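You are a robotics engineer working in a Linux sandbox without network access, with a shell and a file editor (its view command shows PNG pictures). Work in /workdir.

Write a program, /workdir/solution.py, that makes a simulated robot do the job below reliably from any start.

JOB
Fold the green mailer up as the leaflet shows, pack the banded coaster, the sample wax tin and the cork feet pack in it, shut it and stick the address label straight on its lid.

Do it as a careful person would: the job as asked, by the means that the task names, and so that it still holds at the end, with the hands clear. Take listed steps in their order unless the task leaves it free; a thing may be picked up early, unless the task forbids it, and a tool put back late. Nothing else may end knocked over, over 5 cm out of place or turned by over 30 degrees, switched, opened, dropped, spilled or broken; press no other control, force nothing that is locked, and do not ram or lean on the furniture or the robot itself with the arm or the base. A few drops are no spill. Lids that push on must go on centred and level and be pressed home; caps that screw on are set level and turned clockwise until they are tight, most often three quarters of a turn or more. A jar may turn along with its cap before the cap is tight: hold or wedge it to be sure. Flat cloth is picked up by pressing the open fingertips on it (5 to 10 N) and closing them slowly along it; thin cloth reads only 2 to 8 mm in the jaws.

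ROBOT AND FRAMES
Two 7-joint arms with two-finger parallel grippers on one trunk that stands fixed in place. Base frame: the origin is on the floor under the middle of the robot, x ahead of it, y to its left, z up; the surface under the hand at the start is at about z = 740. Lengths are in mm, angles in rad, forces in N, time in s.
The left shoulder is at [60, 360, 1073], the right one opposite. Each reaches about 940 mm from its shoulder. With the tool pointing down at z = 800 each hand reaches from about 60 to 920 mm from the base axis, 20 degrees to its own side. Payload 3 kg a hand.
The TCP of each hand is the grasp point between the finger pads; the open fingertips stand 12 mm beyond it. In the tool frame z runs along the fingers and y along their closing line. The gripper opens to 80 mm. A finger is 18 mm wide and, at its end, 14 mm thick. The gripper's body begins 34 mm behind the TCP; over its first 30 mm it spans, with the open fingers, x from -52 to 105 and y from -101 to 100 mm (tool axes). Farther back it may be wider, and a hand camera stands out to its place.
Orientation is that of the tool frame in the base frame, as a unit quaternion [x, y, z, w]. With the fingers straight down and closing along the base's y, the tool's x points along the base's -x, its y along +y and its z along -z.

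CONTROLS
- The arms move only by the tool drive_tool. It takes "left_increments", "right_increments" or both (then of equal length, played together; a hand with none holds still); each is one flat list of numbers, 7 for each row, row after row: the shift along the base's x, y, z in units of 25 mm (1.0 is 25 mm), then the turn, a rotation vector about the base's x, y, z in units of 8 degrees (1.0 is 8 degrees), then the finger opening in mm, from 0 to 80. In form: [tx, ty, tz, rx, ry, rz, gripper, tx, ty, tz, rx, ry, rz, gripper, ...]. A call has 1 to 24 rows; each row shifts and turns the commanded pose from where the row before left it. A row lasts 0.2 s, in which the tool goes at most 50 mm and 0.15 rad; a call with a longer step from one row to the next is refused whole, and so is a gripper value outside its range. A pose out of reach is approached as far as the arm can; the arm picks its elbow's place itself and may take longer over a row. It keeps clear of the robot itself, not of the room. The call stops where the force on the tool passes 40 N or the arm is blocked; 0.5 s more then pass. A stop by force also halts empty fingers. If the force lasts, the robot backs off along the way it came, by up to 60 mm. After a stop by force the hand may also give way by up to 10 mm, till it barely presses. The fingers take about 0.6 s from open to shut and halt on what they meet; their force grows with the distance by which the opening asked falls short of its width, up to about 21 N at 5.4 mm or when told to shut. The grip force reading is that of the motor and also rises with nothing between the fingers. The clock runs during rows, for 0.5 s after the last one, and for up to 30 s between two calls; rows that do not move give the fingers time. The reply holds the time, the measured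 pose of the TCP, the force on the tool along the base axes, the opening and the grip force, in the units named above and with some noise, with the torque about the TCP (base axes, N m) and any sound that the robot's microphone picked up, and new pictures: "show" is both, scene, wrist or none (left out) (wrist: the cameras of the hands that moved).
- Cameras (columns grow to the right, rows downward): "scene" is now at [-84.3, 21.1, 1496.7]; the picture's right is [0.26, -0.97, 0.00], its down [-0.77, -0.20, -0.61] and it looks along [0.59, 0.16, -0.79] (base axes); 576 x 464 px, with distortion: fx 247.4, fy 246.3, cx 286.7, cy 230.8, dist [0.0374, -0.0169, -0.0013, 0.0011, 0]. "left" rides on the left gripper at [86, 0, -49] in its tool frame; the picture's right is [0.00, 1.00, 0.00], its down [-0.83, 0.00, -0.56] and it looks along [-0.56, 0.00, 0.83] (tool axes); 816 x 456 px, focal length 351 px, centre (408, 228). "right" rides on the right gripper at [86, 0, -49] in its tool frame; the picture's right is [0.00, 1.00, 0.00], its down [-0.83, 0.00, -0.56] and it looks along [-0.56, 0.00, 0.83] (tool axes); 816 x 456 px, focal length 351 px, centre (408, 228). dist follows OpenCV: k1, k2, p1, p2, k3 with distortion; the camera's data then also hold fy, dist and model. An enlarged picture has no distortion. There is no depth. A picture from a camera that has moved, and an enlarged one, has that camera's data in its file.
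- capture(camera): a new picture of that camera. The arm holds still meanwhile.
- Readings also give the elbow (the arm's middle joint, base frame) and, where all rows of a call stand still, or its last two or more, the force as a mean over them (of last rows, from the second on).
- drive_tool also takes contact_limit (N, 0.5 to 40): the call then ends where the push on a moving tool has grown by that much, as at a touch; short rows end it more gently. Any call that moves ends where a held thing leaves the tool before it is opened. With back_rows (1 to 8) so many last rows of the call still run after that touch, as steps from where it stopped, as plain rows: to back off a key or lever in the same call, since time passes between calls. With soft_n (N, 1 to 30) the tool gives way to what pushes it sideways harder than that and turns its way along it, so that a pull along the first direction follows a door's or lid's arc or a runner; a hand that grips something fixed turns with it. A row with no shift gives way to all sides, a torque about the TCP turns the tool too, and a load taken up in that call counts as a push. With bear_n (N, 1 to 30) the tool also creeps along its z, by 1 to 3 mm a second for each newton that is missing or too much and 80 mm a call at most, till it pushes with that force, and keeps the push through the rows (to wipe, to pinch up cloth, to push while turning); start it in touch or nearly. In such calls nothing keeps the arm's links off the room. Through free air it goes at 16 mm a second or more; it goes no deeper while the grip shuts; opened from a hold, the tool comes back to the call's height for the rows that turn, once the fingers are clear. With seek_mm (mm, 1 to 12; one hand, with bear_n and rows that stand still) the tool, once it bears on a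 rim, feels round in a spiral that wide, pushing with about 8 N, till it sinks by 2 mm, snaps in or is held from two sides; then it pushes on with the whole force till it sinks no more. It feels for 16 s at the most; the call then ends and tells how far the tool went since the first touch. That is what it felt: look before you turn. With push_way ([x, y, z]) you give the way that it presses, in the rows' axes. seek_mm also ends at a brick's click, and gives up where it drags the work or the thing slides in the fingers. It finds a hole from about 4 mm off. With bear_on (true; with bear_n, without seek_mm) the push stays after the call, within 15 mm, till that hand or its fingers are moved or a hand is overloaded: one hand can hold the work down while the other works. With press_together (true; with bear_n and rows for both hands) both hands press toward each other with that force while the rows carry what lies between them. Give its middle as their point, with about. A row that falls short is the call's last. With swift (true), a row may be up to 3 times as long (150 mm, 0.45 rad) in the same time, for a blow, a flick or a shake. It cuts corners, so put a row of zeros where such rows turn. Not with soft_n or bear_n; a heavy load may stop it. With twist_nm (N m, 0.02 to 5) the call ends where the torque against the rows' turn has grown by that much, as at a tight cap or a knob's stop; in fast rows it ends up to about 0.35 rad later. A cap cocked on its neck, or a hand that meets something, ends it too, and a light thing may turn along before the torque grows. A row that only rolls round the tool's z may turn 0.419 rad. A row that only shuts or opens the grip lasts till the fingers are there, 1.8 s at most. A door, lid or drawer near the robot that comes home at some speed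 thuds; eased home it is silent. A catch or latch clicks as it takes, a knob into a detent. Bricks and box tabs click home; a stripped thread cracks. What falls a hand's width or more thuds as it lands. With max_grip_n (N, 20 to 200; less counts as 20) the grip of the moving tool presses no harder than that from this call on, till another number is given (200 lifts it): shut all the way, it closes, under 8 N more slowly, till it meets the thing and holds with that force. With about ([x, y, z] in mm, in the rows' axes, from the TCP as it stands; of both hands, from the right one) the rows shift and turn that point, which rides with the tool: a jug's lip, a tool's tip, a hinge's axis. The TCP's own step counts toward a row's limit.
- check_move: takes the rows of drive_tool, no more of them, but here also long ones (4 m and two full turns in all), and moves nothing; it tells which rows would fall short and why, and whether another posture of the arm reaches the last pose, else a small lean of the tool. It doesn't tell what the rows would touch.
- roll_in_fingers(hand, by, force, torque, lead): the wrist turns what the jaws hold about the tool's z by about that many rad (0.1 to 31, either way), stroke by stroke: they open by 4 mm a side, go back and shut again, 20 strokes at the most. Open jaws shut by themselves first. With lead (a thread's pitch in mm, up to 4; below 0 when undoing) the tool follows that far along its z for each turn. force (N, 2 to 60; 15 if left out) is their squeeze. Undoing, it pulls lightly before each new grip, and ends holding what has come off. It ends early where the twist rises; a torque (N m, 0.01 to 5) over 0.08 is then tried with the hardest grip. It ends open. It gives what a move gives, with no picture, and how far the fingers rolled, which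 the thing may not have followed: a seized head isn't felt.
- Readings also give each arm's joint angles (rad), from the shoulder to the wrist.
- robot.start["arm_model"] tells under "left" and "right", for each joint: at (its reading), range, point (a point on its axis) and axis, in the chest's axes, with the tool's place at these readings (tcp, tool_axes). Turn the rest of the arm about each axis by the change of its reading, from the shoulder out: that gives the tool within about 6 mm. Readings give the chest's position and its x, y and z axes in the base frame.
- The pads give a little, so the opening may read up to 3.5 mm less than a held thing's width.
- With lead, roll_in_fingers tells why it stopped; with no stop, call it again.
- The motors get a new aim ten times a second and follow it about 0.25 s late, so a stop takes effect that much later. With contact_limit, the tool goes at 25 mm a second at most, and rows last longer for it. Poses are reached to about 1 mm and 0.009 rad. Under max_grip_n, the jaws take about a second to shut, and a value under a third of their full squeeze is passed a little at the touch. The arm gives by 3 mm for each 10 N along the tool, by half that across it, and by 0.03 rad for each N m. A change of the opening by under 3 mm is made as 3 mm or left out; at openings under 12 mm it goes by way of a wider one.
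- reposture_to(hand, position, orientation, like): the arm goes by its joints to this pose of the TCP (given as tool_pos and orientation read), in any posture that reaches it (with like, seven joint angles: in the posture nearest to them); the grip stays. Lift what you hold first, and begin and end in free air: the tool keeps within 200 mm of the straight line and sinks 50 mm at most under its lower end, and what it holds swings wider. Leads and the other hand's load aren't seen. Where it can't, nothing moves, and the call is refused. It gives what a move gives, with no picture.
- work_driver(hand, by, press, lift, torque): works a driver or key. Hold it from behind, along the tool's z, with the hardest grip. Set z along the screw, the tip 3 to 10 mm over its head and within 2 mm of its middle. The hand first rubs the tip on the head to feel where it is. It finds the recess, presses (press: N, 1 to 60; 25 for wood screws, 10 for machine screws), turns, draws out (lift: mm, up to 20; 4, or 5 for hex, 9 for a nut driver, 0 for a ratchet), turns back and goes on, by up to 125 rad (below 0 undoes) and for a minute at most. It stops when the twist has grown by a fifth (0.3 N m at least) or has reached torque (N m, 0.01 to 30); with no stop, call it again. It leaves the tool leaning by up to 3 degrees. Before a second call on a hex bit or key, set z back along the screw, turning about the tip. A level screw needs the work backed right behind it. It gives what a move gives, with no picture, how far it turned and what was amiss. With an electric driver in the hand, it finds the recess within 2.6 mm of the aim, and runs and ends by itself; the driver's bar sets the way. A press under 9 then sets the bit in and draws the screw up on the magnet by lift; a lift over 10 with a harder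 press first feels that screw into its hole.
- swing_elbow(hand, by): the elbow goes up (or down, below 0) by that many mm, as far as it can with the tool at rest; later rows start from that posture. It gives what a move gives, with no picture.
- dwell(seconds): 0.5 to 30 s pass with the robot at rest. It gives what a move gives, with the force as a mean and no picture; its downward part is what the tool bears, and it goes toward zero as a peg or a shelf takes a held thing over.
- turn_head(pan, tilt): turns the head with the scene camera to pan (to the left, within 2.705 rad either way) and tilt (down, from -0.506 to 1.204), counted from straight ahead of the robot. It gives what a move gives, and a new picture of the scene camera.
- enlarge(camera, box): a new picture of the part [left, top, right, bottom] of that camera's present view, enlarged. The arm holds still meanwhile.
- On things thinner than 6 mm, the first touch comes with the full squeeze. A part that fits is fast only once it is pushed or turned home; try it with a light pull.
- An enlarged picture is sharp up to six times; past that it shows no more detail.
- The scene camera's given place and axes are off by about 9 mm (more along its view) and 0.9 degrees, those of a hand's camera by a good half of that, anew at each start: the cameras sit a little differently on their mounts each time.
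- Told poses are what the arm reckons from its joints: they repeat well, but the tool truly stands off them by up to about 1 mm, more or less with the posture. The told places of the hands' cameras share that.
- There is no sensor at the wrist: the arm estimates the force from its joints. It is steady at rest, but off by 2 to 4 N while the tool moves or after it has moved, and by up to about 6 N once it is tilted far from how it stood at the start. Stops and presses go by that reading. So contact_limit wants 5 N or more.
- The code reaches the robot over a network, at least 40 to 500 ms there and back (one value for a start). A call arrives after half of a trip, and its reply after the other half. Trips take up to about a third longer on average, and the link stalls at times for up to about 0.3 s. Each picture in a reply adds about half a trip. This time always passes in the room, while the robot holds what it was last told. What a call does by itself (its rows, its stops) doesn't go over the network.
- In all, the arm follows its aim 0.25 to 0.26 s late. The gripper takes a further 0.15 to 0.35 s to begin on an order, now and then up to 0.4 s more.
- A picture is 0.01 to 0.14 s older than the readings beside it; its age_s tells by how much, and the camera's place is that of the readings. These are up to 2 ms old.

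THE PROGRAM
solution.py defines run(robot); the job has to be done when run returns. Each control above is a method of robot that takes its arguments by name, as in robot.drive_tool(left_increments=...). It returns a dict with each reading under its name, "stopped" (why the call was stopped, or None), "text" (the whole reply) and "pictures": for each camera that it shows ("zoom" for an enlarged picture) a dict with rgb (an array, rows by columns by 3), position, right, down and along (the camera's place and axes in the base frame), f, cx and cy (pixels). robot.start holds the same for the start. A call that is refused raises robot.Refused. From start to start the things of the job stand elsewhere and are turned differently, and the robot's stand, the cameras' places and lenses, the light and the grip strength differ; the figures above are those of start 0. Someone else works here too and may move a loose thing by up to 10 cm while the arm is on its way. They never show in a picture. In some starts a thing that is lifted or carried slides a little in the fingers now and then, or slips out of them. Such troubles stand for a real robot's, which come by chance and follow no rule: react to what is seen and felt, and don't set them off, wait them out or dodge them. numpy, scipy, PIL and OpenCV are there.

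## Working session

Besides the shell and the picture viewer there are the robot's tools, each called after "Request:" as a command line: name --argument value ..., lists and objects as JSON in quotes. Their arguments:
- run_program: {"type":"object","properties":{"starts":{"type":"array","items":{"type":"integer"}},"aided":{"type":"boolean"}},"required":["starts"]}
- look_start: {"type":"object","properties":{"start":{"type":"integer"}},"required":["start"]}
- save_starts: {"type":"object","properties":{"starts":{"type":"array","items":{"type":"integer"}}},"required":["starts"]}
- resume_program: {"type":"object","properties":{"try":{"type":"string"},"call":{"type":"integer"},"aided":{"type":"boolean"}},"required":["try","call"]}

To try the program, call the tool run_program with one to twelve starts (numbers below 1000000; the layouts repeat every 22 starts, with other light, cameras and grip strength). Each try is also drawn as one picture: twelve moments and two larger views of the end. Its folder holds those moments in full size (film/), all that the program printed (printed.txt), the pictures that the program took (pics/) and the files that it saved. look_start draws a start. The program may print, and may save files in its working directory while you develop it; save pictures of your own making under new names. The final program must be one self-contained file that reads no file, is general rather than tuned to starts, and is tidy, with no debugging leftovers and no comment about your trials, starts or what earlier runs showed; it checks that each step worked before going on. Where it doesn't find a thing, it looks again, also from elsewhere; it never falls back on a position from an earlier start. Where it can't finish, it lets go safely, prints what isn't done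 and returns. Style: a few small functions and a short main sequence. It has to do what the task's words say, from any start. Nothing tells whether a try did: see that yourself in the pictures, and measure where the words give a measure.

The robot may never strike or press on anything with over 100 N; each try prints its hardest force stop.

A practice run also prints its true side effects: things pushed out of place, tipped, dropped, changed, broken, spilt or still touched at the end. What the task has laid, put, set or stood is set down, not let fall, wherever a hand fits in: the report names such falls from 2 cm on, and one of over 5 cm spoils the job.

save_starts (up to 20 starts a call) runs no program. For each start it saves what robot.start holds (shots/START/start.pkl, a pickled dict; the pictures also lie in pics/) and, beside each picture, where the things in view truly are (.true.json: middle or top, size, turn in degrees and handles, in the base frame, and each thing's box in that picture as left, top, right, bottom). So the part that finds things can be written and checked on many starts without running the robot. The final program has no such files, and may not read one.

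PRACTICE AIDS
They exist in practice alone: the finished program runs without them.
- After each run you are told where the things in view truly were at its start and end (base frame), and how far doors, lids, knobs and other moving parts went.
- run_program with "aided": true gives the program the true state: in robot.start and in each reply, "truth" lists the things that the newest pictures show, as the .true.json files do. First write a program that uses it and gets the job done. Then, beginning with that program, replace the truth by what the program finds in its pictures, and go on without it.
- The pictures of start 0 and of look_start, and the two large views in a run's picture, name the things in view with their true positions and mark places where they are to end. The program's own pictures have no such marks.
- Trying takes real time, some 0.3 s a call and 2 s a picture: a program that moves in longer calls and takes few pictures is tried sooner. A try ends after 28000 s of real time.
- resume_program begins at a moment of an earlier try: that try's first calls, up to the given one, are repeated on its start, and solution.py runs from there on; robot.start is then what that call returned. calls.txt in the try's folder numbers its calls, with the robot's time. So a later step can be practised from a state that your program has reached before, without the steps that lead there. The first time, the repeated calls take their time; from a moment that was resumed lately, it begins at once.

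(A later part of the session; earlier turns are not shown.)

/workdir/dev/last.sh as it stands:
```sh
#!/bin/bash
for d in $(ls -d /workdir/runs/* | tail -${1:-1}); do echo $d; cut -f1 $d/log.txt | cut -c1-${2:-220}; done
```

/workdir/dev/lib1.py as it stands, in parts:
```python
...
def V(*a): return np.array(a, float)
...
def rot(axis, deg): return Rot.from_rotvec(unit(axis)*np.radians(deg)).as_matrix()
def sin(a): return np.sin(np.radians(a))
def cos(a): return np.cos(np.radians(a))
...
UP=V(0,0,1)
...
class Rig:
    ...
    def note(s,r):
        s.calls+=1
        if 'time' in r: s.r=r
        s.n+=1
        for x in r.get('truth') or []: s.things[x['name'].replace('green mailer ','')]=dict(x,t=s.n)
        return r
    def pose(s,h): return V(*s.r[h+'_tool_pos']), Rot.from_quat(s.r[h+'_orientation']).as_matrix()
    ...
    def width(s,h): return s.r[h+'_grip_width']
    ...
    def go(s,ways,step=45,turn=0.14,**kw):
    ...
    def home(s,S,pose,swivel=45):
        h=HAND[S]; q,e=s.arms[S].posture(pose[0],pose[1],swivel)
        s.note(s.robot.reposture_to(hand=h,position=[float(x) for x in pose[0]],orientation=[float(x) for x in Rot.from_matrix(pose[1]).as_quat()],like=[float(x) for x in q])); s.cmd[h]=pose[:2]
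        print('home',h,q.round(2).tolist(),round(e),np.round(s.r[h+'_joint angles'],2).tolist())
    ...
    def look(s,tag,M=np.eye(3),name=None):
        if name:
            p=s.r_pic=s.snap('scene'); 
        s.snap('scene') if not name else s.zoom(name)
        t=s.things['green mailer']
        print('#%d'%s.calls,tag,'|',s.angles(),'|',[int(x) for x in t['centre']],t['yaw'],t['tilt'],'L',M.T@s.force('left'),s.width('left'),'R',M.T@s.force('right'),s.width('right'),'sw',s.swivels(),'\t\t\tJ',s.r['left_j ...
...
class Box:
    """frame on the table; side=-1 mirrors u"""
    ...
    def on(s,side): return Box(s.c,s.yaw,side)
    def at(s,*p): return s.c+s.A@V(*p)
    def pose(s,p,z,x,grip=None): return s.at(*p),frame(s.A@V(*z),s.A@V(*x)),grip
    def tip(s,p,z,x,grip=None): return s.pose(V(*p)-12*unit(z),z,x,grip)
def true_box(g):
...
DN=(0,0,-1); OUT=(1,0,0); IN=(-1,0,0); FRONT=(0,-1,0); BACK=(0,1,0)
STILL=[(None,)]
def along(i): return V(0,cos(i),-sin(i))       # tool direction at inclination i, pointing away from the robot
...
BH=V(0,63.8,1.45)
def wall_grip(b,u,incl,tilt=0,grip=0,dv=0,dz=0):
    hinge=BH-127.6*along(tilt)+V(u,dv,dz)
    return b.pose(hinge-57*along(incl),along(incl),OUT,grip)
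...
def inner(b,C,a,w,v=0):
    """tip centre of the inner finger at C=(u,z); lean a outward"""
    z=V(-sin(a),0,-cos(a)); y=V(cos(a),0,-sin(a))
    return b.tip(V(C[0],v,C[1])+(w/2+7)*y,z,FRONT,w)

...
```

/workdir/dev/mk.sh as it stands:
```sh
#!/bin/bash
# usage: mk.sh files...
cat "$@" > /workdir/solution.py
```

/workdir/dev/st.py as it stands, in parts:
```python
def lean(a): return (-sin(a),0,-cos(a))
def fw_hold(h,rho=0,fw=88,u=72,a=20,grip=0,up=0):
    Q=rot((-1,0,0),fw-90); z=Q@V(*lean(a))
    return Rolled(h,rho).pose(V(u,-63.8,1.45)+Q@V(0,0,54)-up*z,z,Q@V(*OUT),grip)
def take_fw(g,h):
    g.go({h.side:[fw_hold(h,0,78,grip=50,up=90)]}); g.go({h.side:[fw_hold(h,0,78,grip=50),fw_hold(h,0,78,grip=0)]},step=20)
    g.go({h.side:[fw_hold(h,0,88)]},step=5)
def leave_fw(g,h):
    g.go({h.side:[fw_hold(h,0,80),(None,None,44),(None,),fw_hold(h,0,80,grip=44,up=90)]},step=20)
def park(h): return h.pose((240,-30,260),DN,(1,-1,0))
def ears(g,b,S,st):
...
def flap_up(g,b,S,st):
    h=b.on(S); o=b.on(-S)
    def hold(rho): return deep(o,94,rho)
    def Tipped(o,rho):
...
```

```bash
cd /workdir; dev/last.sh
```

```text
/workdir/runs/057_start1
home right [1.64, -0.85, -1.02, 2.64, -0.77, 1.17, 1.33] 0 [1.57, -0.78, -0.97, 2.65, -0.7, 1.12, 1.28]
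home left [1.09, -1.02, -0.88, 3.04, -1.0, 0.78, -0.6] 48 [-0.26, -0.34, 0.57, 2.68, -2.58, -0.55, 1.24]
#7 deep | BW=66 FW=76 LBE=83 LFE=89 LLW=-1 RFE=86 | [414, 84, 742] -99.0 0 L [-0.7 -0.1  0.5] 2.6 R [1.3 1.5 1.5] 0.0 sw [7, 40] 
#11 lid | FW=76 LBE=83 LFE=89 L=3 RLW=1 | [413, 84, 742] -99.0 0 L [ 0.3 -0.4 -0.8] 2.6 R [0.4 1.7 2.5] 0.0 sw [7, 25] 
#13 blocked | BW=92 FW=92 LBE=83 LFE=89 L=4 RLW=1 | [415, 84, 742] -99.0 0 L [-1.3 -1.7  2.5] 2.6 R [-1.7 -0.2  2.4] 0.0 sw [-9, 25] 
#15 off | BW=77 FW=92 LBE=83 LFE=89 LLW=-1 RFE=86 | [415, 84, 742] -99.0 0 L [ 0.7 -0.3  2.5] 2.6 R [1.1 0.1 0.9] 0.0 sw [-9, 35] 
#19 rolled | BW=74 FW=87 LBE=83 LFE=88 LIW=5 LOW=12 LWT=6 | [415, 97, 804] -99.0 25 L [-0.5 -1.  -0.7] 2.6 R [-0.2  0.7  2.8] 0.0 sw [6, 41] 
#21 by | FW=87 LBE=83 LFE=88 LIW=5 LOW=13 LWT=6 | [415, 97, 803] -99.0 25 L [ 0.3 -1.6  0.9] 2.6 R [0.4 0.8 3.1] 0.0 sw [6, 33] 
#23 (24, 5) | FW=86 LBE=83 LFE=88 LIW=4 LOW=13 LWT=5 RFE=86 RIW=12 ROW=6 RWT=12 | [415, 98, 797] -99.0 23 L [-4.9 -1.5 -3.1] 2.6 R [4.6 2.1 3.3] 0.0 sw [6, 32] 
#25 (22, 20) | FW=89 LBE=83 LFE=88 LOW=10 LWT=5 RBE=81 RFE=86 RIW=10 ROW=18 RWT=11 | [415, 96, 797] -99.0 21 L [-1.3 -1.2  0. ] 2.6 R [ 2.1  2.3 -0.3] 0.0 sw [5, 34] 
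#27 (16, 35) | FW=90 LBE=83 LFE=88 LOW=6 LWT=4 RBE=81 RFE=86 RIW=9 ROW=33 RWT=10 | [415, 91, 780] -99.0 15 L [-2.1 -2.  -1.7] 2.6 R [2.1 0.5 3.5] 0.0 sw [3, 32] 
#29 (8, 50) | FW=90 LBE=83 LFE=88 LOW=6 LWT=1 RBE=81 RFE=87 RIW=8 ROW=47 RWT=9 | [414, 87, 757] -99.0 7 L [-1.5 -1.4 -0.4] 2.6 R [0.8 1.6 1.2] 0.0 sw [-1, 27] 
#31 (0, 65) | FW=92 LBE=83 LFE=88 LWT=1 RBE=81 RFE=89 RIW=9 ROW=56 RWT=10 | [416, 85, 742] -98.0 0 L [-1.8  0.5  1.4] 2.6 R [4.9 1.6 6.1] 0.0 sw [-5, 23] 
#33 (0, 80) | FW=92 LBE=83 LFE=88 RBE=84 RFE=89 RIW=6 RLW=1 ROW=74 RWT=7 | [416, 84, 742] -98.0 0 L [-1.4 -0.7  2.2] 2.6 R [2.  0.5 1.4] 0.0 sw [-5, 24] 
#36 (0, 90) | FW=92 LBE=83 LFE=88 RBE=88 RFE=89 RIW=6 RLW=1 ROW=84 RWT=6 | [416, 84, 742] -98.0 0 L [-0.7 -0.3  2.6] 2.6 R [ 3.  -0.6 -1.8] 0.0 sw [-5, 25] 
#38 25 | FW=92 LBE=83 LFE=88 RBE=92 RFE=90 RIW=13 RLW=1 ROW=90 RWT=14 | [415, 85, 742] -99.0 0 L [-3.2 -1.   2.8] 2.6 R [ 2.8  0.7 -0.1] 39.7 sw [-5, 24] 
#40 50 | FW=92 LBE=83 LFE=88 RBE=94 RFE=90 RIW=13 RLW=1 ROW=90 RWT=35 | [415, 84, 742] -99.0 0 L [-1.7  0.   2.5] 2.6 R [ 0.2 -0.9  4. ] 69.7 sw [-5, 22] 
#42 75 | FW=92 LBE=83 LFE=88 RBE=98 RFE=90 RIW=14 RLW=1 ROW=90 RWT=54 | [415, 85, 742] -99.0 0 L [-1.9 -1.   2.5] 2.6 R [ 1.2 -0.   4.5] 69.8 sw [-6, 22] 
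#44 95 | FW=92 LBE=83 LFE=88 LWT=1 RBE=97 RFE=90 RIW=48 ROW=90 RWT=46 | [415, 85, 742] -99.0 0 L [-2.6 -0.5  1.2] 2.6 R [2.4 2.1 7.5] 65.6 sw [-6, 26] 
#46 115 | FW=92 LBE=83 LFE=88 LWT=1 RBE=93 RFE=91 RIW=86 ROW=90 RWT=29 | [416, 84, 742] -99.0 0 L [-1.4 -0.1  1.5] 2.7 R [ 1.7 -0.  11.7] 57.7 sw [-5, 29] 
#49 130 | FW=92 LBE=83 LFE=88 LWT=1 RBE=92 RFE=90 RIW=99 ROW=90 RWT=23 | [415, 83, 741] -99.0 0 L [ 2.  -0.1  2. ] 2.7 R [-2.5 -0.8 23.9] 52.1 sw [-5, 34] 
NOTE 50 ['stopped in row 4 (right hand): the force on the tool passed its limit at 43 N (the readings are from after the stop); the commanded pose is now the me']
#51 w36 | FW=92 LBE=83 LFE=88 LWT=1 RBE=89 RFE=90 RIW=98 ROW=89 RWT=23 | [415, 82, 742] -99.0 0 L [-0.2 -0.1 -2.9] 2.6 R [-1.5 -1.3  6.2] 45.0 sw [-5, 36] 
NOTE 52 ['stopped in row 4 (right hand): the force on the tool passed its limit at 40 N (the readings are from after the stop); the commanded pose is now the me']
#53 w24 | FW=92 LBE=83 LFE=88 LWT=1 RBE=89 RFE=90 RIW=109 ROW=90 RWT=18 | [415, 83, 742] -99.0 0 L [-1.8 -1.1  0.1] 2.6 R [ 1.5 -0.1  4.9] 34.2 sw [-5, 38] 
NOTE 54 ['stopped in row 5 (right hand): the force on the tool passed its limit at 46 N (the readings are from after the stop); the commanded pose is now the me']
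#56 w16 | FW=92 LBE=83 LFE=88 LWT=1 RBE=89 RFE=90 RIW=110 ROW=90 RWT=19 | [415, 83, 742] -99.0 0 L [-2.6 -0.2 -0.7] 2.6 R [1.1 1.5 5.4] 32.8 sw [-5, 38] 
```

```bash
cd /workdir; cat >> dev/st.py <<'EOF'
def ear_edge(s,d):
    """(v,z) of the back ear's sloped top edge, s from its crease, with the wall leaning out by d"""
    h=62-0.52*(s-35); return V(63.8+h*sin(d)-s*cos(d),1.45+h*cos(d)+s*sin(d))
PUSH=dict(push_way=[0,0,-1])
def press_ear(g,h,st):
    S=h.side; at=lambda d,up=0: h.tip((105,ear_edge(48,d)[0]-9,ear_edge(48,d)[1]+up),lean(8),FRONT,0)
    g.go({S:[at(24,90)]}); g.go({S:[at(24,12)]},step=20); g.go({S:[at(d) for d in (24,18,12,6,0)]},step=5); st('carried')
    g.go({S:STILL*3},bear_n=15,bear_on=True,**PUSH); st('pressed','pressed')
def span(h,dv=0,up=0,t=16,w=74,u=104):
    y=V(0,cos(t),sin(t)); return h.tip(V(u,-65.3+dv,33+up)+w/2*y,(0,sin(t),-cos(t)),OUT,w)
def hold_walls(g,o,st):
    S=o.side
    g.go({S:[span(o,-20,60)]}); g.go({S:[span(o,-20,17),span(o,-3,8),span(o,0,3)]},step=8); st('span')
    g.go({S:STILL*3},bear_n=15,bear_on=True,**PUSH); st('both','both')
EOF
sed -i 's/def hold(rho): return deep(o,94,rho)/def hold(rho): return Tipped(o,rho)/' dev/st.py
cat > dev/j3.py <<'EOF'
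def main(g):
    b=Box((413,83),-99); M=b.M; S=1; h=b.on(S); o=b.on(-S)
    def st(tag,name=None): g.look(tag,M,name)
    g.home(1,inner(h,(235,230),0,0))
    leave_fw(g,o); g.home(-1,fw_hold(o,0,78,grip=50,up=90))
    take_fw(g,o); st('held')
    flap_up(g,b,S,st)
    g.note(g.robot.dwell(seconds=3))
    g.go({S:[inner(h,(135,120),15,0,-5),inner(h,(180,105),15,0,-5),inner(h,(215,160),15,0,-5)]},step=20); st('flap')
    g.go({-S:[fw_hold(o,0,80),(None,None,44),(None,),fw_hold(o,0,80,grip=44,up=70)]},step=20); st('free'); b=true_box(g); h=b.on(S); o=b.on(-S); print(b.c,b.yaw)
    press_ear(g,h,st); b=true_box(g); h=b.on(S); o=b.on(-S); print(b.c,b.yaw)
    hold_walls(g,o,st)
    g.go({S:[h.tip((110,0,150),lean(10),FRONT,0)]},step=20); st('off','off')
EOF
dev/mk.sh dev/lib1.py dev/st.py dev/j3.py; python3 -c "exec(open('solution.py').read())"
```

```text
(no output)
```

Request:
resume_program --try "052_start1" --call 233 --aided true

```text
start 1: the program crashed; ended at 363 s after 4 calls; force stops 0; side effects: none; picture: runs/058_start1/film.png
truly, at the start (base frame, mm): green mailer middle [410.0, 85.0, 741.0], turned -99.0 degrees; banded coaster middle [322.0, 318.0, 791.0], turned -90.0 degrees; green mailer inside top [414.0, 84.0, 743.0], turned -99.0 degrees; sample wax tin middle [341.0, 425.0, 748.0], turned -175.0 degrees; cork feet pack middle [503.0, 432.0, 748.0], turned 126.0 degrees; address label middle [426.0, -325.0, 815.0], turned -77.0 degrees; green mailer left inner wall middle [443.0, 292.0, 741.0], turned to 0.0 degrees (shut 90.0, open 0.0); green mailer left wall top middle [437.0, 257.0, 741.0], turned to 0.0 degrees (shut 90.0, open 0.0); coaster stand middle [322.0, 318.0, 748.0], turned -80.0 degrees; green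 mailer tuck flap middle [693.0, 40.0, 741.0], turned to -0.0 degrees (shut 90.0, open 0.0); green mailer right lid wing middle [584.0, -61.0, 741.0], turned to 0.0 degrees (shut 90.0, open 0.0); green mailer left outer wall middle [432.0, 220.0, 741.0], turned to 0.0 degrees (shut 90.0, open 0.0); green mailer lid middle [601.0, 55.0, 741.0], turned to -0.0 degrees (shut 90.0, open 0.0); green mailer left front ear middle [335.0, 227.0, 741.0], turned to -0.0 degrees (shut 90.0, open 0.0); green mailer left back ear middle [525.0, 197.0, 741.0], turned to 0.0 degrees (shut 90.0, open 0.0); mailer leaflet middle [650.0, -335.0, 873.0], turned -94.0 degrees
truly, at the end (base frame, mm): green mailer middle [415.0, 84.0, 741.0], turned -99.0 degrees; banded coaster middle [322.0, 318.0, 791.0], turned -90.0 degrees; green mailer inside top [419.0, 84.0, 743.0], turned -99.0 degrees; sample wax tin middle [341.0, 425.0, 748.0], turned -175.0 degrees; address label middle [426.0, -325.0, 815.0], turned -77.0 degrees; green mailer left front ear middle [385.0, 191.0, 781.0], turned to 88.8 degrees (shut 90.0, open 0.0); green mailer front wall middle [342.0, 96.0, 773.0], turned to 73.1 degrees (shut 90.0, open 0.0); green mailer left outer wall middle [436.0, 220.0, 742.0], turned to 0.4 degrees (shut 90.0, open 0.0); green mailer left back ear middle [481.0, 179.0, 783.0], turned to 83.2 degrees (shut 90.0, open 0.0); coaster stand middle [322.0, 318.0, 748.0], turned -80.0 degrees; green mailer left lid wing middle [549.0, 182.0, 860.0], turned to -1.4 degrees (shut 90.0, open 0.0); green mailer right lid wing middle [512.0, -49.0, 861.0], turned to 0.8 degrees (shut 90.0, open 0.0); green mailer back wall middle [491.0, 72.0, 772.0], turned to 66.2 degrees (shut 90.0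, open 0.0); green mailer right front ear middle [354.0, -9.0, 781.0], turned to 85.9 degrees (shut 90.0, open 0.0); green mailer lid middle [530.0, 67.0, 860.0], turned to -0.3 degrees (shut 90.0, open 0.0); green mailer right inner wall middle [383.0, -123.0, 742.0], turned to -0.0 degrees (shut 90.0, open 0.0)
truly, parts that move: green mailer left inner wall turns from 90 (shut) to 0 (open) degrees: 0 at the start, 0 to 0 on the way, -0 at the end; green mailer left wall top turns from 90 (shut) to 0 (open) degrees: 0 at the start, 0 to 0 on the way, -0 at the end; green mailer tuck flap turns from 90 (shut) to 0 (open) degrees: -0 at the start, -0 to -0 on the way, -0 at the end; green mailer right lid wing turns from 90 (shut) to 0 (open) degrees: 0 at the start, 0 to 0.8 on the way, 0.8 at the end; green mailer left outer wall turns from 90 (shut) to 0 (open) degrees: 0 at the start, 0 to 0.5 on the way, 0.4 at the end; green mailer lid turns from 90 (shut) to 0 (open) degrees: -0 at the start, -0.3 to -0 on the way, -0.3 at the end; green mailer left front ear turns from 90 (shut) to 0 (open) degrees: -0 at the start, -0 to 88.8 on the way, 88.8 at the end; green mailer left back ear turns from 90 (shut) to 0 (open) degrees: 0 at the start, 0 to 83.2 on the way, 83.2 at the end
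Traceback (most recent call last):
  File "solution.py", line 18, in run
    try: main(g)
         ~~~~^^^
  File "solution.py", line 230, in main
    leave_fw(g,o); g.home(-1,fw_hold(o,0,78,grip=50,up=90))
                   ~~~~~~^^^^^^^^^^^^^^^^^^^^^^^^^^^^^^^^^^
  File "solution.py", line 73, in home
    s.note(s.robot.reposture_to(hand=h,position=[float(x) for x in pose[0]],orientation=[float(x) for x in Rot.from_matrix(pose[1]).as_quat()],like=[float(x) for x in q])); s.cmd[h]=pose[:2]
           ~~~~~~~~~~~~~~~~~~~~^^^^^^^^^^^^^^^^^^^^^^^^^^^^^^^^^^^^^^^^^^^^^^^^^^^^^^^^^^^^^^^^^^^^^^^^^^^^^^^^^^^^^^^^^^^^^^^^^^^^^^^^^^^^^^^^^^^^^^^^^^^^^^^^^^^^^^^^^^^
Refused: it found no way there; nothing moved
```

```bash
cd /workdir; dev/last.sh; cat dev/sheet.py
```

```text
/workdir/runs/058_start1
home right [1.68, -0.83, -1.11, 2.67, -0.84, 1.1, 1.36] 0 [1.63, -0.77, -1.07, 2.68, -0.78, 1.06, 1.32]
import sys,glob,numpy as np
from PIL import Image
d=sorted(glob.glob('/workdir/runs/*'))[-int(sys.argv[1]) if len(sys.argv)>1 else -1]
pat=sys.argv[2] if len(sys.argv)>2 else 'z*.png'
fs=sorted(glob.glob(d+'/'+pat)); n=len(fs); c=min(n,3 if n!=4 else 2) if n<=9 else 4
ims=[Image.open(f) for f in fs]; w=480 if c<4 else 400; h=int(w*max(i.height/i.width for i in ims))
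S=Image.new('RGB',(c*w,h*((n+c-1)//c)))
for k,i in enumerate(ims): S.paste(i.resize((w,int(w*i.height/i.width)),Image.LANCZOS),(k%c*w,k//c*h))
S.save('/workdir/pics/sheet.png')
```

```bash
cd /workdir; cat >> dev/st.py <<'EOF'
def edge(b,phi,press,incl=87,dz=0.8,d=0,o=70,U=45):
    z=along(incl); n=V(0,sin(incl),cos(incl)); E=BH-(194-press)*along(phi)+V(U,0,dz)
    return b.pose(E+(d-12)*z+o/2*n,z,OUT,o)
def lift(g,h,st):
    S=h.side; o=h.on(-S); z=rot(UP,-45)@along(120); x=V(-1,-1,0); hand=HAND[S]
    g.home(-S,o.tip((220,100,220),DN,(1,-1,0),0)); g.home(S,edge(h,0,-6,dz=150))
    g.go({S:[edge(h,0,-6,dz=20)],-S:[o.tip((20,170,80),z,x,0),o.tip((0,150,20),z,x,0)]}); g.go({-S:[o.tip((0,150,9),z,x,0)],S:[edge(h,0,-6)]},step=4)
    g.go({-S:STILL*3},bear_n=27,bear_on=True,**PUSH)
    g.go({S:STILL*3},bear_n=6,**PUSH)
    p=1
    while p<12:
        g.go({S:[edge(h,0,p)]},step=1.5,bear_n=6,**PUSH)
        if g.width(hand)>70.75: break
        p+=1.2
    st('push %.1f'%p); p+=1
    for a in (1.5,5,10,16,22,28,34,40,45):
        g.go({S:[edge(h,a,p)]},step=6)
        if g.width(hand)<70.12: st('lost'); raise Abort
        p+=np.clip((71.0-g.width(hand))*2,-1,1.5)
    st('45')
    g.go({S:[edge(h,a,p-4) for a in (38,30,25)]+[edge(h,25,-25)]},step=11); st('rel')
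    E=lambda *a,**k: edge(h,*a,dz=0,**k)
    g.go({S:[E(16,-25,70),E(8,-20,70,d=19),E(8,-3,70,d=19)]},step=15); st('under')
    g.go({S:[E(a,a/15,70-a/6,d=19) for a in (15,25,35,45)]},step=11)
    g.go({S:[E(45,3,60,d=19,o=40),wall_grip(h,45,58,47,40)]},step=5)
    g.go({S:[(None,None,0)]}); st('grip')
def roll_over(g,h,st):
    S=h.side; o=h.on(-S); z=rot(UP,-45)@along(120); x=V(-1,-1,0); U=45; down=dict(bear_n=8,**PUSH)
    g.go({S:[wall_grip(h,U,64,60,dv=2),wall_grip(h,U,72,72,dv=2)]},step=11)
    g.go({S:STILL*3},**down); st('pin')
    g.go({-S:[o.tip((30,175,80),z,x),o.tip((280,150,220),DN,(1,-1,0))]})
    g.go({S:[wall_grip(h,U,i,t,dv=2) for t,i in ((85,85),(100,95),(115,105))]},step=8,**down); st(115)
    g.go({S:[wall_grip(h,U,i,t,dv=dv) for t,i,dv in ((130,108,0),(145,108,-10),(157,110,-25),(166,112,-35),(172,115,-40))]},step=11); st(172)
    g.note(g.robot.dwell(seconds=5))
    g.go({S:[wall_grip(h,U,i,t,dv=dv,dz=3) for t,i,dv in ((157,110,-25),(140,108,-5),(122,105,5),(110,100,5))]},step=11)
    g.go({S:STILL*3},**down); st('pin')
    g.go({S:[wall_grip(h,U,i,t,dv=5,dz=3) for t,i in ((97,95),(85,88),(72,85))]},step=6,**down)
    g.go({S:[wall_grip(h,U,i,t,dz=3) for t,i in ((55,85),(35,88),(15,90),(0,90))]},step=11); st('down')
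    g.go({S:[wall_grip(h,U,i,0,dz=0) for i in (105,120,130,138)]},step=8); st('FW138'); g.note(g.robot.dwell(seconds=8))
    g.go({S:[wall_grip(h,U,i,0,dz=0) for i in (120,100,80)]+[(None,None,44),(None,),h.pose((45,-70,150),DN,OUT)]},step=15); st('free')
EOF
cat > dev/k1.py <<'EOF'
def main(g):
    b=true_box(g); M=b.M
    def st(tag,name=None): g.look(tag,M,name)
    lift(g,b,st); roll_over(g,b,st)
    b=true_box(g); take_fw(g,b); st('held'); b=true_box(g)
    ears(g,b,-1,st); g.go({-1:[park(b.on(-1))]})
    leave_fw(g,b); g.go({1:[park(b)]}); st('free'); b=true_box(g)
    take_fw(g,b.on(-1)); st('held'); b=true_box(g)
    ears(g,b,1,st); b=true_box(g); S=1; h=b; o=b.on(-1)
    flap_up(g,b,S,st)
    g.note(g.robot.dwell(seconds=3))
    g.go({S:[inner(h,(135,120),15,0,-5),inner(h,(180,105),15,0,-5),inner(h,(215,160),15,0,-5)]},step=20); st('flap')
    g.go({-S:[fw_hold(o,0,80),(None,None,44),(None,),fw_hold(o,0,80,grip=44,up=70)]},step=20); st('free'); b=true_box(g); h=b.on(S); o=b.on(-S); print(b.c,b.yaw)
    press_ear(g,h,st); b=true_box(g); h=b.on(S); o=b.on(-S); print(b.c,b.yaw)
    hold_walls(g,o,st)
    g.go({S:[h.tip((110,0,150),lean(10),FRONT,0)]},step=20); st('off','off')
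EOF
dev/mk.sh dev/lib1.py dev/st.py dev/k1.py; python3 -c "exec(open('solution.py').read())"
```

```text
(no output)
```

Request:
run_program --starts '[1]' --aided true

```text
start 1: the program ran to its end; ended at 29 s after 22 calls; force stops 0; side effects: pk box lid is still touched; picture: runs/059_start1/film.png
truly, at the start (base frame, mm): green mailer middle [410.0, 85.0, 741.0], turned -99.0 degrees; banded coaster middle [322.0, 318.0, 791.0], turned -90.0 degrees; green mailer inside top [414.0, 84.0, 743.0], turned -99.0 degrees; sample wax tin middle [341.0, 425.0, 748.0], turned -175.0 degrees; cork feet pack middle [503.0, 432.0, 748.0], turned 126.0 degrees; address label middle [426.0, -325.0, 815.0], turned -77.0 degrees; green mailer left inner wall middle [443.0, 292.0, 741.0], turned to 0.0 degrees (shut 90.0, open 0.0); green mailer left wall top middle [437.0, 257.0, 741.0], turned to 0.0 degrees (shut 90.0, open 0.0); coaster stand middle [322.0, 318.0, 748.0], turned -80.0 degrees; green mailer tuck flap middle [693.0, 40.0, 741.0], turned to -0.0 degrees (shut 90.0, open 0.0); green mailer right lid wing middle [584.0, -61.0, 741.0], turned to 0.0 degrees (shut 90.0, open 0.0); green mailer left outer wall middle [432.0, 220.0, 741.0], turned to 0.0 degrees (shut 90.0, open 0.0); green mailer lid middle [601.0, 55.0, 741.0], turned to -0.0 degrees (shut 90.0, open 0.0); green mailer left front ear middle [335.0, 227.0, 741.0], turned to -0.0 degrees (shut 90.0, open 0.0); green mailer left back ear middle [525.0, 197.0, 741.0], turned to 0.0 degrees (shut 90.0, open 0.0); mailer leaflet middle [650.0, -335.0, 873.0], turned -94.0 degrees
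truly, at the end (base frame, mm): green mailer middle [413.0, 84.0, 747.0], turned -99.0 degrees; banded coaster middle [322.0, 318.0, 791.0], turned -90.0 degrees; green mailer inside top [417.0, 83.0, 748.0], turned -99.0 degrees; sample wax tin middle [341.0, 425.0, 748.0], turned -175.0 degrees; cork feet pack middle [503.0, 432.0, 748.0], turned 126.0 degrees; address label middle [426.0, -325.0, 815.0], turned -77.0 degrees; green mailer lid middle [604.0, 54.0, 741.0], turned to 0.1 degrees (shut 90.0, open 0.0); green mailer back wall middle [509.0, 69.0, 742.0], turned to 4.5 degrees (shut 90.0, open 0.0); green mailer left lid wing middle [623.0, 170.0, 742.0], turned to 0.4 degrees (shut 90.0, open 0.0); green mailer right lid wing middle [587.0, -62.0, 742.0], turned to 0.4 degrees (shut 90.0, open 0.0); green mailer tuck flap middle [695.0, 40.0, 741.0], turned to 0.0 degrees (shut 90.0, open 0.0); green mailer front wall middle [317.0, 99.0, 755.0], turned to 0.3 degrees (shut 90.0, open 0.0); green mailer left back ear middle [528.0, 196.0, 742.0], turned to 0.1 degrees (shut 90.0, open 0.0); green mailer right back ear middle [488.0, -58.0, 742.0], turned to 0.1 degrees (shut 90.0, open 0.0); green mailer right front ear middle [298.0, -28.0, 755.0], turned to -0.1 degrees (shut 90.0, open 0.0); green mailer right outer wall middle [392.0, -51.0, 747.0], turned to 0.0 degrees (shut 90.0, open 0.0)
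truly, parts that move: green mailer left inner wall turns from 90 (shut) to 0 (open) degrees: 0 at the start, 0 to 0 on the way, 0 at the end; green mailer left wall top turns from 90 (shut) to 0 (open) degrees: 0 at the start, 0 to 0 on the way, 0 at the end; green mailer tuck flap turns from 90 (shut) to 0 (open) degrees: -0 at the start, -0 to -0 on the way, 0 at the end; green mailer right lid wing turns from 90 (shut) to 0 (open) degrees: 0 at the start, 0 to 0.4 on the way, 0.4 at the end; green mailer left outer wall turns from 90 (shut) to 0 (open) degrees: 0 at the start, 0 to 0 on the way, 0 at the end; green mailer lid turns from 90 (shut) to 0 (open) degrees: -0 at the start, -0 to 6.8 on the way, 0.1 at the end; green mailer left front ear turns from 90 (shut) to 0 (open) degrees: -0 at the start, -0 to -0 on the way, -0 at the end; green mailer left back ear turns from 90 (shut) to 0 (open) degrees: 0 at the start, 0 to 0.1 on the way, 0.1 at the end
```

```bash
cd /workdir; dev/last.sh
```

```text
/workdir/runs/059_start1
home left [1.72, -0.76, -1.49, 2.33, -0.88, 1.1, -0.17] 0 [1.72, -0.71, -1.49, 2.33, -0.84, 1.06, -0.19]
home right [-0.42, 0.78, 1.48, 2.38, -1.07, 1.0, 0.37] 0 [-0.42, 0.74, 1.47, 2.39, -1.04, 0.96, 0.35]
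#11 push 4.6 |  | [411, 85, 742] -99.0 0 L [-4.4 -6.7 26.8] 0.0 R [-0.4 -8.7  5.7] 70.9 sw [46, 43] 
#20 lost | BW=4 | [413, 84, 747] -99.0 5 L [-2.4 -1.  26.5] 0.0 R [ 1.1  0.1 -1. ] 70.0 sw [46, 42] 
#22 ABORT | BW=4 | [413, 84, 747] -99.0 5 L [-0.6  2.5 26.5] 0.0 R [-0.1 -1.1 -1. ] 70.0 sw [46, 42] 
```

```bash
cd /workdir; for r in 029 030 031 032 033; do echo $r; head -24 runs/$r*/log.txt | cut -c1-190; done 2>/dev/null | head -70; cat runs/059*/calls.txt | tail -14
```

```text
029
==> runs/029_start0/log.txt <==
#11 push 1.0 |  | [469, 180, 742] -64.0 0 L [-4.8 -7.7 25.7] 79.9 R [-0.3 -5.   6.9] 71.4
#13 rolled |  | [471, 179, 742] -63.0 0 L [-5.2 -6.  26. ] 79.9 R [0.1 0.4 1.1] 69.9
#15 up |  | [471, 179, 742] -63.0 0 L [-4.6 -6.  26.9] 79.9 R [-0.1 -0.4  0.9] 69.9

==> runs/029_start1/log.txt <==
#14 push 4.6 |  | [412, 84, 742] -99.0 0 L [ 0.  -6.7 25.6] 80.0 R [ 1.8 -9.7  6.4] 70.8
#16 rolled | FW=1 | [414, 83, 742] -98.0 0 L [-0.8 -4.1 27.1] 80.0 R [ 1.6 -1.1  1.3] 70.0
#18 up | FW=1 | [414, 83, 742] -98.0 0 L [-0.2 -3.6 26.2] 80.0 R [ 0.7 -1.2  1.4] 70.0

==> runs/029_start5/log.txt <==
#14 push 4.6 |  | [529, -108, 742] -69.0 0 L [-8.  -5.3 27.7] 79.8 R [ 2.3 -8.   6.9] 71.2
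#16 rolled | FW=1 | [531, -109, 742] -68.0 0 L [-7.4 -3.5 27.7] 79.8 R [-1.8 -0.3 -0.1] 70.0
#18 up | FW=1 | [531, -109, 742] -68.0 0 L [-5.4 -2.9 26.1] 79.8 R [ 1.  -0.9  0.2] 70.0
030
#13 push 3.4 |  | [411, 85, 742] -99.0 0 L [-1.2 -6.5 26.7] 79.7 R [ 1.3 -7.1  5.2] 70.8
0  tip [  60.1 -129.     1. ] [ 1.3 -7.1  5.2] 70.8
0.5 0  tip [  60.4 -128.5    1.3] [ 1.1 -4.7  2.3] 70.4
1 0  tip [  60.6 -128.2    2.7] [ 2.4 -4.8  0.9] 70.5
2 0 BW=1 tip [  61.1 -127.4    6. ] [-0.1 -3.8  0. ] 70.5
4 0 BW=3 tip [  60.3 -127.1   12.9] [-1.  -3.7  0.8] 70.4
6 0 BW=4 FW=2 tip [  60.7 -126.2   19.2] [-0.4 -5.4  1.6] 70.6
6.3 5 FW=1 tip [  59.9 -123.3   19.3] [ 0.6 -1.4  2. ] 70.0
6.6 10 FW=1 tip [  59.9 -123.6   20.1] [ 1.2  0.4 -0.1] 70.0
7 15 FW=1 tip [  60.3 -124.2   21.1] [0.7 1.8 1.4] 70.0
031
#15 push 7.0 |  | [413, 84, 742] -99.0 0 L [-2.2 -2.9 26.6] 80.0 R [  1.8 -10.5   4.9] 71.0
#17 1.5 8.0 |  | [414, 83, 743] -99.0 1 L [-1.2 -0.4 25.6] 80.0 R [  1.7 -10.1   0.9] 71.0
#19 4 8.2 | BW=2 L=1 | [414, 83, 746] -99.0 3 L [-0.4 -0.7 26.2] 80.0 R [ 0.9 -8.  -0.6] 71.0
#21 8 8.4 | BW=4 L=3 | [415, 83, 751] -99.0 6 L [-0.3 -0.8 27.6] 80.0 R [-1.2 -9.4  1.2] 71.0
#23 12 8.6 | BW=6 FW=2 L=3 | [415, 83, 755] -99.0 9 L [-0.3 -0.5 27.2] 80.0 R [  0.4 -11.5  -0.1] 71.2
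#25 16 8.6 | BW=8 FW=4 L=4 | [416, 83, 759] -99.0 12 L [-0.3 -0.1 27. ] 80.0 R [  2.3 -10.    2.4] 71.4
#27 21 8.6 | BW=11 FW=7 L=4 | [417, 83, 764] -99.0 16 L [-0.3 -0.  27.3] 80.0 R [  3.1 -14.5   3.2] 71.6
#29 26 8.6 | BW=15 FW=11 L=4 | [418, 83, 768] -99.0 19 L [-0.1  0.2 27. ] 80.0 R [  1.1 -13.3   4.5] 71.5
#31 31 8.6 | BW=25 FW=12 | [421, 82, 769] -99.0 25 L [-0.3  0.2 26.8] 80.0 R [  4.3 -12.9   5.2] 71.4
#33 rel | BW=3 FW=1 | [415, 83, 745] -99.0 3 L [ 0.3  0.5 26.4] 80.0 R [0.3 0.7 0.8] 70.0
#35 under | BW=3 | [415, 83, 744] -99.0 3 L [-0.  -0.5 27.7] 80.0 R [ 0.7 -3.2  1.7] 70.0
#37 33 | BW=3 | [415, 83, 745] -99.0 3 L [-0.4 -0.3 27.4] 80.0 R [ 1.4 -1.5  1. ] 70.0
#39 in | BW=3 | [415, 83, 745] -99.0 3 L [ 0.1 -0.4 27.9] 80.0 R [ 2.2 -1.3 -0.2] 70.0
#41 grip | BW=3 | [415, 83, 745] -99.0 3 L [-0.2 -0.3 27.7] 80.0 R [ 2.2 -0.4 -0.7] 0.0
SHORT left [ -5.1   0.6 -13.3] 1 [ 0.1  0.1 -0.   2.2  0.   0.9 -0.1]
#44 H off | BW=3 | [414, 83, 742] -99.0 0 L [-0.   0.2  0.5] 80.0 R [-0.6 -1.   1.9] 0.0
032
#13 push 4.6 |  | [411, 85, 742] -99.0 0 L [-1.3 -7.2 26.4] 80.0 R [ 1.2 -7.5  5.9] 70.8
#15 1.5 5.6 | BW=1 | [412, 84, 742] -99.0 1 L [ 0.4 -4.  25.3] 80.0 R [ 2.7 -6.3  2.1] 70.6
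#17 5 6.4 | BW=4 FW=1 | [413, 84, 746] -99.0 4 L [ 0.3 -3.3 25.5] 80.0 R [ 1.5 -5.4 -0.1] 70.9
#19 10 6.6 | BW=8 FW=3 | [413, 84, 751] -99.0 8 L [ 0.4 -3.1 25.8] 80.0 R [ 2.7 -9.1  1.6] 71.0
#21 16 6.6 | BW=12 FW=6 L=1 | [414, 84, 757] -99.0 13 L [ 0.6 -2.8 25.5] 80.0 R [ -0.3 -10.    1.9] 71.1
#23 22 6.4 | BW=16 FW=8 L=2 | [416, 83, 763] -99.0 18 L [ 0.7 -2.8 25.8] 80.0 R [ 2.2 -9.8  2.7] 71.2
#25 28 6.0 | BW=23 FW=9 | [418, 83, 768] -99.0 24 L [ 0.4 -2.8 25.6] 80.0 R [ 1.9 -9.7  2.1] 71.0
#27 34 6.0 | BW=29 FW=9 | [421, 83, 774] -99.0 30 L [ 0.6 -2.4 25.4] 80.0 R [ 4.  -9.6  4.9] 71.1
#29 40 5.8 | BW=35 FW=9 | [425, 82, 779] -99.0 35 L [ 0.3 -2.7 26. ] 80.0 R [  3.3 -10.2   5.9] 71.1
#31 45 5.6 | BW=40 FW=9 | [428, 82, 783] -99.0 40 L [-0.1 -3.  27.5] 80.0 R [  2.4 -11.    8.2] 71.1
#33 38 | BW=8 | [413, 84, 751] -99.0 8 L [ 0.  -3.3 28.3] 80.0 R [-0.1 -1.1  3.9] 70.0
#35 30 | BW=8 | [413, 84, 751] -99.0 8 L [ 0.2 -2.8 25.8] 80.0 R [1.4 0.2 1.4] 70.0
#37 25 | BW=8 | [413, 84, 751] -99.0 8 L [ 0.3 -3.  26.3] 80.0 R [ 0.4 -0.7  2.5] 70.0
#40 rel | BW=8 | [413, 84, 751] -99.0 8 L [ 0.2 -2.5 25.5] 80.0 R [0.4 1.4 2.6] 70.0
033
#3 under | BW=8 | [413, 84, 751] -99.0 8 L [ 0.1 -3.3 26.7] 80.0 R [ 0.7 -1.4  0.8] 70.0
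#5 45 | BW=38 FW=3 L=5 | [430, 81, 791] -99.0 43 L [ 0.5 -2.6 26.5] 79.9 R [-0.4 -3.2  0.2] 70.2
#7 o40 | BW=37 FW=4 L=5 | [430, 81, 791] -99.0 43 L [ 0.5 -2.4 26.3] 79.9 R [-0.8  0.3  1.5] 40.3
#9 in | BW=35 FW=4 L=7 | [430, 81, 793] -99.0 42 L [ 0.4 -2.5 26.7] 79.9 R [ 1.8  0.4 -1.7] 40.2
#12 grip | BW=42 FW=11 L=4 | [432, 81, 792] -99.0 46 L [ 0.2 -2.3 26.3] 79.9 R [ 0.6 -3.1  1.7] 2.5
40.9
SHORT left [ -3.3   1.3 -12.1] 0 [ 0.1  0.1 -0.   2.2  0.   0.9 -0.1]
#15 H off | BW=38 FW=12 L=6 | [435, 81, 794] -99.0 45 L [ 0.7  0.6 -1.1] 80.0 R [0.  0.  1.8] 2.5
#17 55 | BW=40 FW=16 L=8 | [439, 80, 800] -98.0 49 L [-0.3 -0.3 -0.5] 80.0 R [-0.8 -2.8  1. ] 2.5
    [ 61.6 -12.9 -14. ]
#19 65 | BW=44 FW=20 | [446, 78, 807] -99.0 55 L [-0.  -0.4 -0.5] 80.0 R [ 0.8 -1.5  2.6] 2.4
9 17.1 s drive_tool
10 17.9 s drive_tool
11 18.0 s capture
12 18.8 s drive_tool
13 19.8 s drive_tool
14 21.0 s drive_tool
15 22.4 s drive_tool
16 23.8 s drive_tool
17 25.2 s drive_tool
18 26.7 s drive_tool
19 28.1 s drive_tool
20 28.2 s capture
21 28.3 s capture
22 28.5 s enlarge
```

```bash
cd /workdir; python3 - <<'EOF'
s=open('dev/st.py').read()
a=s.index("def lift(g,h,st):"); b=s.index("def roll_over(")
s=s[:a]+'''def lift(g,h,st):
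    S=h.side; o=h.on(-S); z=rot(UP,-45)@along(120); x=V(-1,-1,0); hand=HAND[S]
    g.home(-S,o.tip((220,100,220),DN,(1,-1,0),0)); g.home(S,edge(h,0,-6,dz=150))
    g.go({S:[edge(h,0,-6,dz=20)],-S:[o.tip((20,170,80),z,x,0),o.tip((0,150,20),z,x,0)]}); g.go({-S:[o.tip((0,150,9),z,x,0)],S:[edge(h,0,-6)]},step=4)
    g.go({-S:STILL*3},bear_n=27,bear_on=True,**PUSH)
    g.go({S:STILL*3},bear_n=6,**PUSH)
    p=1
    while p<12:
        g.go({S:[edge(h,0,p)]},step=1.5,bear_n=6,**PUSH)
        if g.width(hand)>70.75: break
        p+=1.2
    st('push %.1f'%p); p+=1; p0=p; ws=[]
    for a in (1.5,5,11,18,26,34):
        g.go({S:[edge(h,a,p)]},step=8); ws.append(g.width(hand))
        if g.width(hand)<70.12: break
        p+=np.clip((71.1-g.width(hand))*2,-0.5,1.5)
    st('top %s'%ws)
    g.go({S:[edge(h,a-4,p-6),edge(h,a-6,-25)]},step=11); st('rel')
    T=lambda phi,p,incl,dz=0: edge(h,phi,p,incl,dz)
    g.cmd[hand]=g.pose(hand)
    g.go({S:[T(0,-16,72,25)]},step=20); g.go({S:[T(0,-14,72,5)]},step=8); g.go({S:STILL*3},bear_n=5,**PUSH)
    p=p0-1
    while p<p0+12:
        g.go({S:[T(0,p,72,5)]},step=3,bear_n=5,**PUSH)
        if g.width(hand)>70.5: break
        p+=1.5
    st('push %.1f'%p)
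    for a,dp,i in ((5,0.5,72),(12,1,70),(20,2,66),(28,5,62),(36,10,60),(42,16,58)):
        g.go({S:[T(a,p+dp,i,5)]},step=8); st((a,dp))
    g.go({S:[edge(h,42,p+16,58,5,o=40),wall_grip(h,45,58,47,40)]},step=5); st('in')
    g.go({S:[(None,None,0)]}); st('grip')
'''+s[b:]
open('dev/st.py','w').write(s)
EOF
cat > dev/k0.py <<'EOF'
def main(g):
    b=true_box(g); M=b.M
    def st(tag,name=None): g.look(tag,M,name)
    lift(g,b,st)
EOF
dev/mk.sh dev/lib1.py dev/st.py dev/k0.py; python3 -c "exec(open('solution.py').read())"
```

```text
(no output)
```

Request:
run_program --starts '[1,10]' --aided true

```text
start 1: the program ran to its end; ended at 48 s after 45 calls; force stops 0; side effects: pk box front is still touched; pk box lid is still touched; picture: runs/060_start1/film.png
truly, at the start (base frame, mm): green mailer middle [410.0, 85.0, 741.0], turned -99.0 degrees; banded coaster middle [322.0, 318.0, 791.0], turned -90.0 degrees; green mailer inside top [414.0, 84.0, 743.0], turned -99.0 degrees; sample wax tin middle [341.0, 425.0, 748.0], turned -175.0 degrees; cork feet pack middle [503.0, 432.0, 748.0], turned 126.0 degrees; address label middle [426.0, -325.0, 815.0], turned -77.0 degrees; green mailer left inner wall middle [443.0, 292.0, 741.0], turned to 0.0 degrees (shut 90.0, open 0.0); green mailer left wall top middle [437.0, 257.0, 741.0], turned to 0.0 degrees (shut 90.0, open 0.0); coaster stand middle [322.0, 318.0, 748.0], turned -80.0 degrees; green mailer tuck flap middle [693.0, 40.0, 741.0], turned to -0.0 degrees (shut 90.0, open 0.0); green mailer right lid wing middle [584.0, -61.0, 741.0], turned to 0.0 degrees (shut 90.0, open 0.0); green mailer left outer wall middle [432.0, 220.0, 741.0], turned to 0.0 degrees (shut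 90.0, open 0.0); green mailer lid middle [601.0, 55.0, 741.0], turned to -0.0 degrees (shut 90.0, open 0.0); green mailer left front ear middle [335.0, 227.0, 741.0], turned to -0.0 degrees (shut 90.0, open 0.0); green mailer left back ear middle [525.0, 197.0, 741.0], turned to 0.0 degrees (shut 90.0, open 0.0); mailer leaflet middle [650.0, -335.0, 873.0], turned -94.0 degrees
truly, at the end (base frame, mm): green mailer middle [431.0, 81.0, 796.0], turned -99.0 degrees; banded coaster middle [322.0, 318.0, 791.0], turned -90.0 degrees; green mailer inside top [434.0, 81.0, 794.0], turned -99.0 degrees; sample wax tin middle [341.0, 425.0, 748.0], turned -175.0 degrees; cork feet pack middle [503.0, 432.0, 748.0], turned 126.0 degrees; address label middle [426.0, -325.0, 815.0], turned -77.0 degrees; green mailer lid middle [604.0, 54.0, 741.0], turned to 9.5 degrees (shut 90.0, open 0.0); green mailer front wall middle [366.0, 91.0, 867.0], turned to 14.4 degrees (shut 90.0, open 0.0); green mailer back wall middle [510.0, 69.0, 747.0], turned to 32.9 degrees (shut 90.0, open 0.0); green mailer right front ear middle [347.0, -36.0, 866.0], turned to -0.0 degrees (shut 90.0, open 0.0); green mailer left lid wing middle [623.0, 170.0, 742.0], turned to 0.4 degrees (shut 90.0, open 0.0); green mailer right lid wing middle [587.0, -62.0, 742.0], turned to 0.4 degrees (shut 90.0, open 0.0); green mailer tuck flap middle [695.0, 40.0, 741.0], turned to 0.0 degrees (shut 90.0, open 0.0); green mailer left back ear middle [528.0, 196.0, 747.0], turned to 0.1 degrees (shut 90.0, open 0.0); green mailer right back ear middle [489.0, -58.0, 747.0], turned to 0.1 degrees (shut 90.0, open 0.0); green mailer right outer wall middle [409.0, -54.0, 796.0], turned to -0.2 degrees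 (shut 90.0, open 0.0)
truly, parts that move: green mailer left inner wall turns from 90 (shut) to 0 (open) degrees: 0 at the start, 0 to 0 on the way, 0 at the end; green mailer left wall top turns from 90 (shut) to 0 (open) degrees: 0 at the start, 0 to 0 on the way, 0 at the end; green mailer tuck flap turns from 90 (shut) to 0 (open) degrees: -0 at the start, -0 to -0 on the way, 0 at the end; green mailer right lid wing turns from 90 (shut) to 0 (open) degrees: 0 at the start, 0 to 0.4 on the way, 0.4 at the end; green mailer left outer wall turns from 90 (shut) to 0 (open) degrees: 0 at the start, -0.2 to 0 on the way, -0.2 at the end; green mailer lid turns from 90 (shut) to 0 (open) degrees: -0 at the start, -0 to 12.7 on the way, 9.5 at the end; green mailer left front ear turns from 90 (shut) to 0 (open) degrees: -0 at the start, -0 to -0 on the way, -0 at the end; green mailer left back ear turns from 90 (shut) to 0 (open) degrees: 0 at the start, 0 to 0.1 on the way, 0.1 at the end

start 10: the program ran to its end; ended at 46 s after 43 calls; force stops 0; side effects: pk box front is still touched; pk box lid is still touched; picture: runs/060_start10/film.png
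truly, at the start (base frame, mm): green mailer middle [556.0, -48.0, 741.0], turned -72.0 degrees; banded coaster middle [490.0, 275.0, 791.0], turned -90.0 degrees; green mailer inside top [560.0, -47.0, 743.0], turned -72.0 degrees; sample wax tin middle [720.0, 340.0, 748.0], turned 175.0 degrees; cork feet pack middle [725.0, 265.0, 748.0], turned -153.0 degrees; address label middle [527.0, -386.0, 815.0], turned -78.0 degrees; coaster stand middle [490.0, 275.0, 748.0], turned -84.0 degrees; green mailer left inner wall middle [492.0, 152.0, 741.0], turned to 0.0 degrees (shut 90.0, open 0.0); green mailer right front ear middle [504.0, -200.0, 741.0], turned to -0.0 degrees (shut 90.0, open 0.0); green mailer left wall top middle [503.0, 117.0, 741.0], turned to 0.0 degrees (shut 90.0, open 0.0); label feeder middle [552.0, -380.0, 777.0], turned -78.0 degrees; green mailer right outer wall middle [598.0, -179.0, 741.0], turned to 0.0 degrees (shut 90.0, open 0.0); green mailer right wall top middle [609.0, -214.0, 741.0], turned to 0.0 degrees (shut 90.0, open 0.0); green mailer right inner wall middle [620.0, -248.0, 741.0], turned to 0.0 degrees (shut 90.0, open 0.0); green mailer left outer wall middle [515.0, 82.0, 741.0], turned to 0.0 degrees (shut 90.0, open 0.0); green mailer left back ear middle [609.0, 104.0, 741.0], turned to 0.0 degrees (shut 90.0, open 0.0)
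truly, at the end (base frame, mm): green mailer middle [577.0, -43.0, 794.0], turned -72.0 degrees; banded coaster middle [490.0, 275.0, 791.0], turned -90.0 degrees; green mailer inside top [580.0, -41.0, 792.0], turned -72.0 degrees; sample wax tin middle [720.0, 340.0, 748.0], turned 175.0 degrees; cork feet pack middle [725.0, 265.0, 748.0], turned -153.0 degrees; address label middle [527.0, -386.0, 815.0], turned -78.0 degrees; green mailer lid middle [743.0, 11.0, 741.0], turned to 7.0 degrees (shut 90.0, open 0.0); green mailer front wall middle [515.0, -62.0, 866.0], turned to 13.0 degrees (shut 90.0, open 0.0); green mailer back wall middle [652.0, -18.0, 745.0], turned to 36.9 degrees (shut 90.0, open 0.0); green mailer right front ear middle [555.0, -185.0, 865.0], turned to -0.0 degrees (shut 90.0, open 0.0); green mailer left lid wing middle [709.0, 122.0, 742.0], turned to 0.4 degrees (shut 90.0, open 0.0); green mailer right lid wing middle [780.0, -101.0, 742.0], turned to 0.4 degrees (shut 90.0, open 0.0); green mailer tuck flap middle [831.0, 38.0, 741.0], turned to 0.0 degrees (shut 90.0, open 0.0); green mailer left back ear middle [612.0, 104.0, 746.0], turned to 0.1 degrees (shut 90.0, open 0.0); green mailer right outer wall middle [618.0, -173.0, 794.0], turned to -0.2 degrees (shut 90.0, open 0.0); green mailer right back ear middle [690.0, -142.0, 746.0], turned to 0.1 degrees (shut 90.0, open 0.0)
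truly, parts that move: green mailer left inner wall turns from 90 (shut) to 0 (open) degrees: 0 at the start, 0 to 0 on the way, 0 at the end; green mailer right front ear turns from 90 (shut) to 0 (open) degrees: -0 at the start, -0 to -0 on the way, -0 at the end; green mailer left wall top turns from 90 (shut) to 0 (open) degrees: 0 at the start, 0 to 0 on the way, 0 at the end; green mailer right outer wall turns from 90 (shut) to 0 (open) degrees: 0 at the start, -0.2 to 0.1 on the way, -0.2 at the end; green mailer right wall top turns from 90 (shut) to 0 (open) degrees: 0 at the start, 0 to 0 on the way, 0 at the end; green mailer right inner wall turns from 90 (shut) to 0 (open) degrees: 0 at the start, 0 to 0 on the way, 0 at the end; green mailer left outer wall turns from 90 (shut) to 0 (open) degrees: 0 at the start, 0 to 0 on the way, 0 at the end; green mailer left back ear turns from 90 (shut) to 0 (open) degrees: 0 at the start, 0 to 0.1 on the way, 0.1 at the end
```

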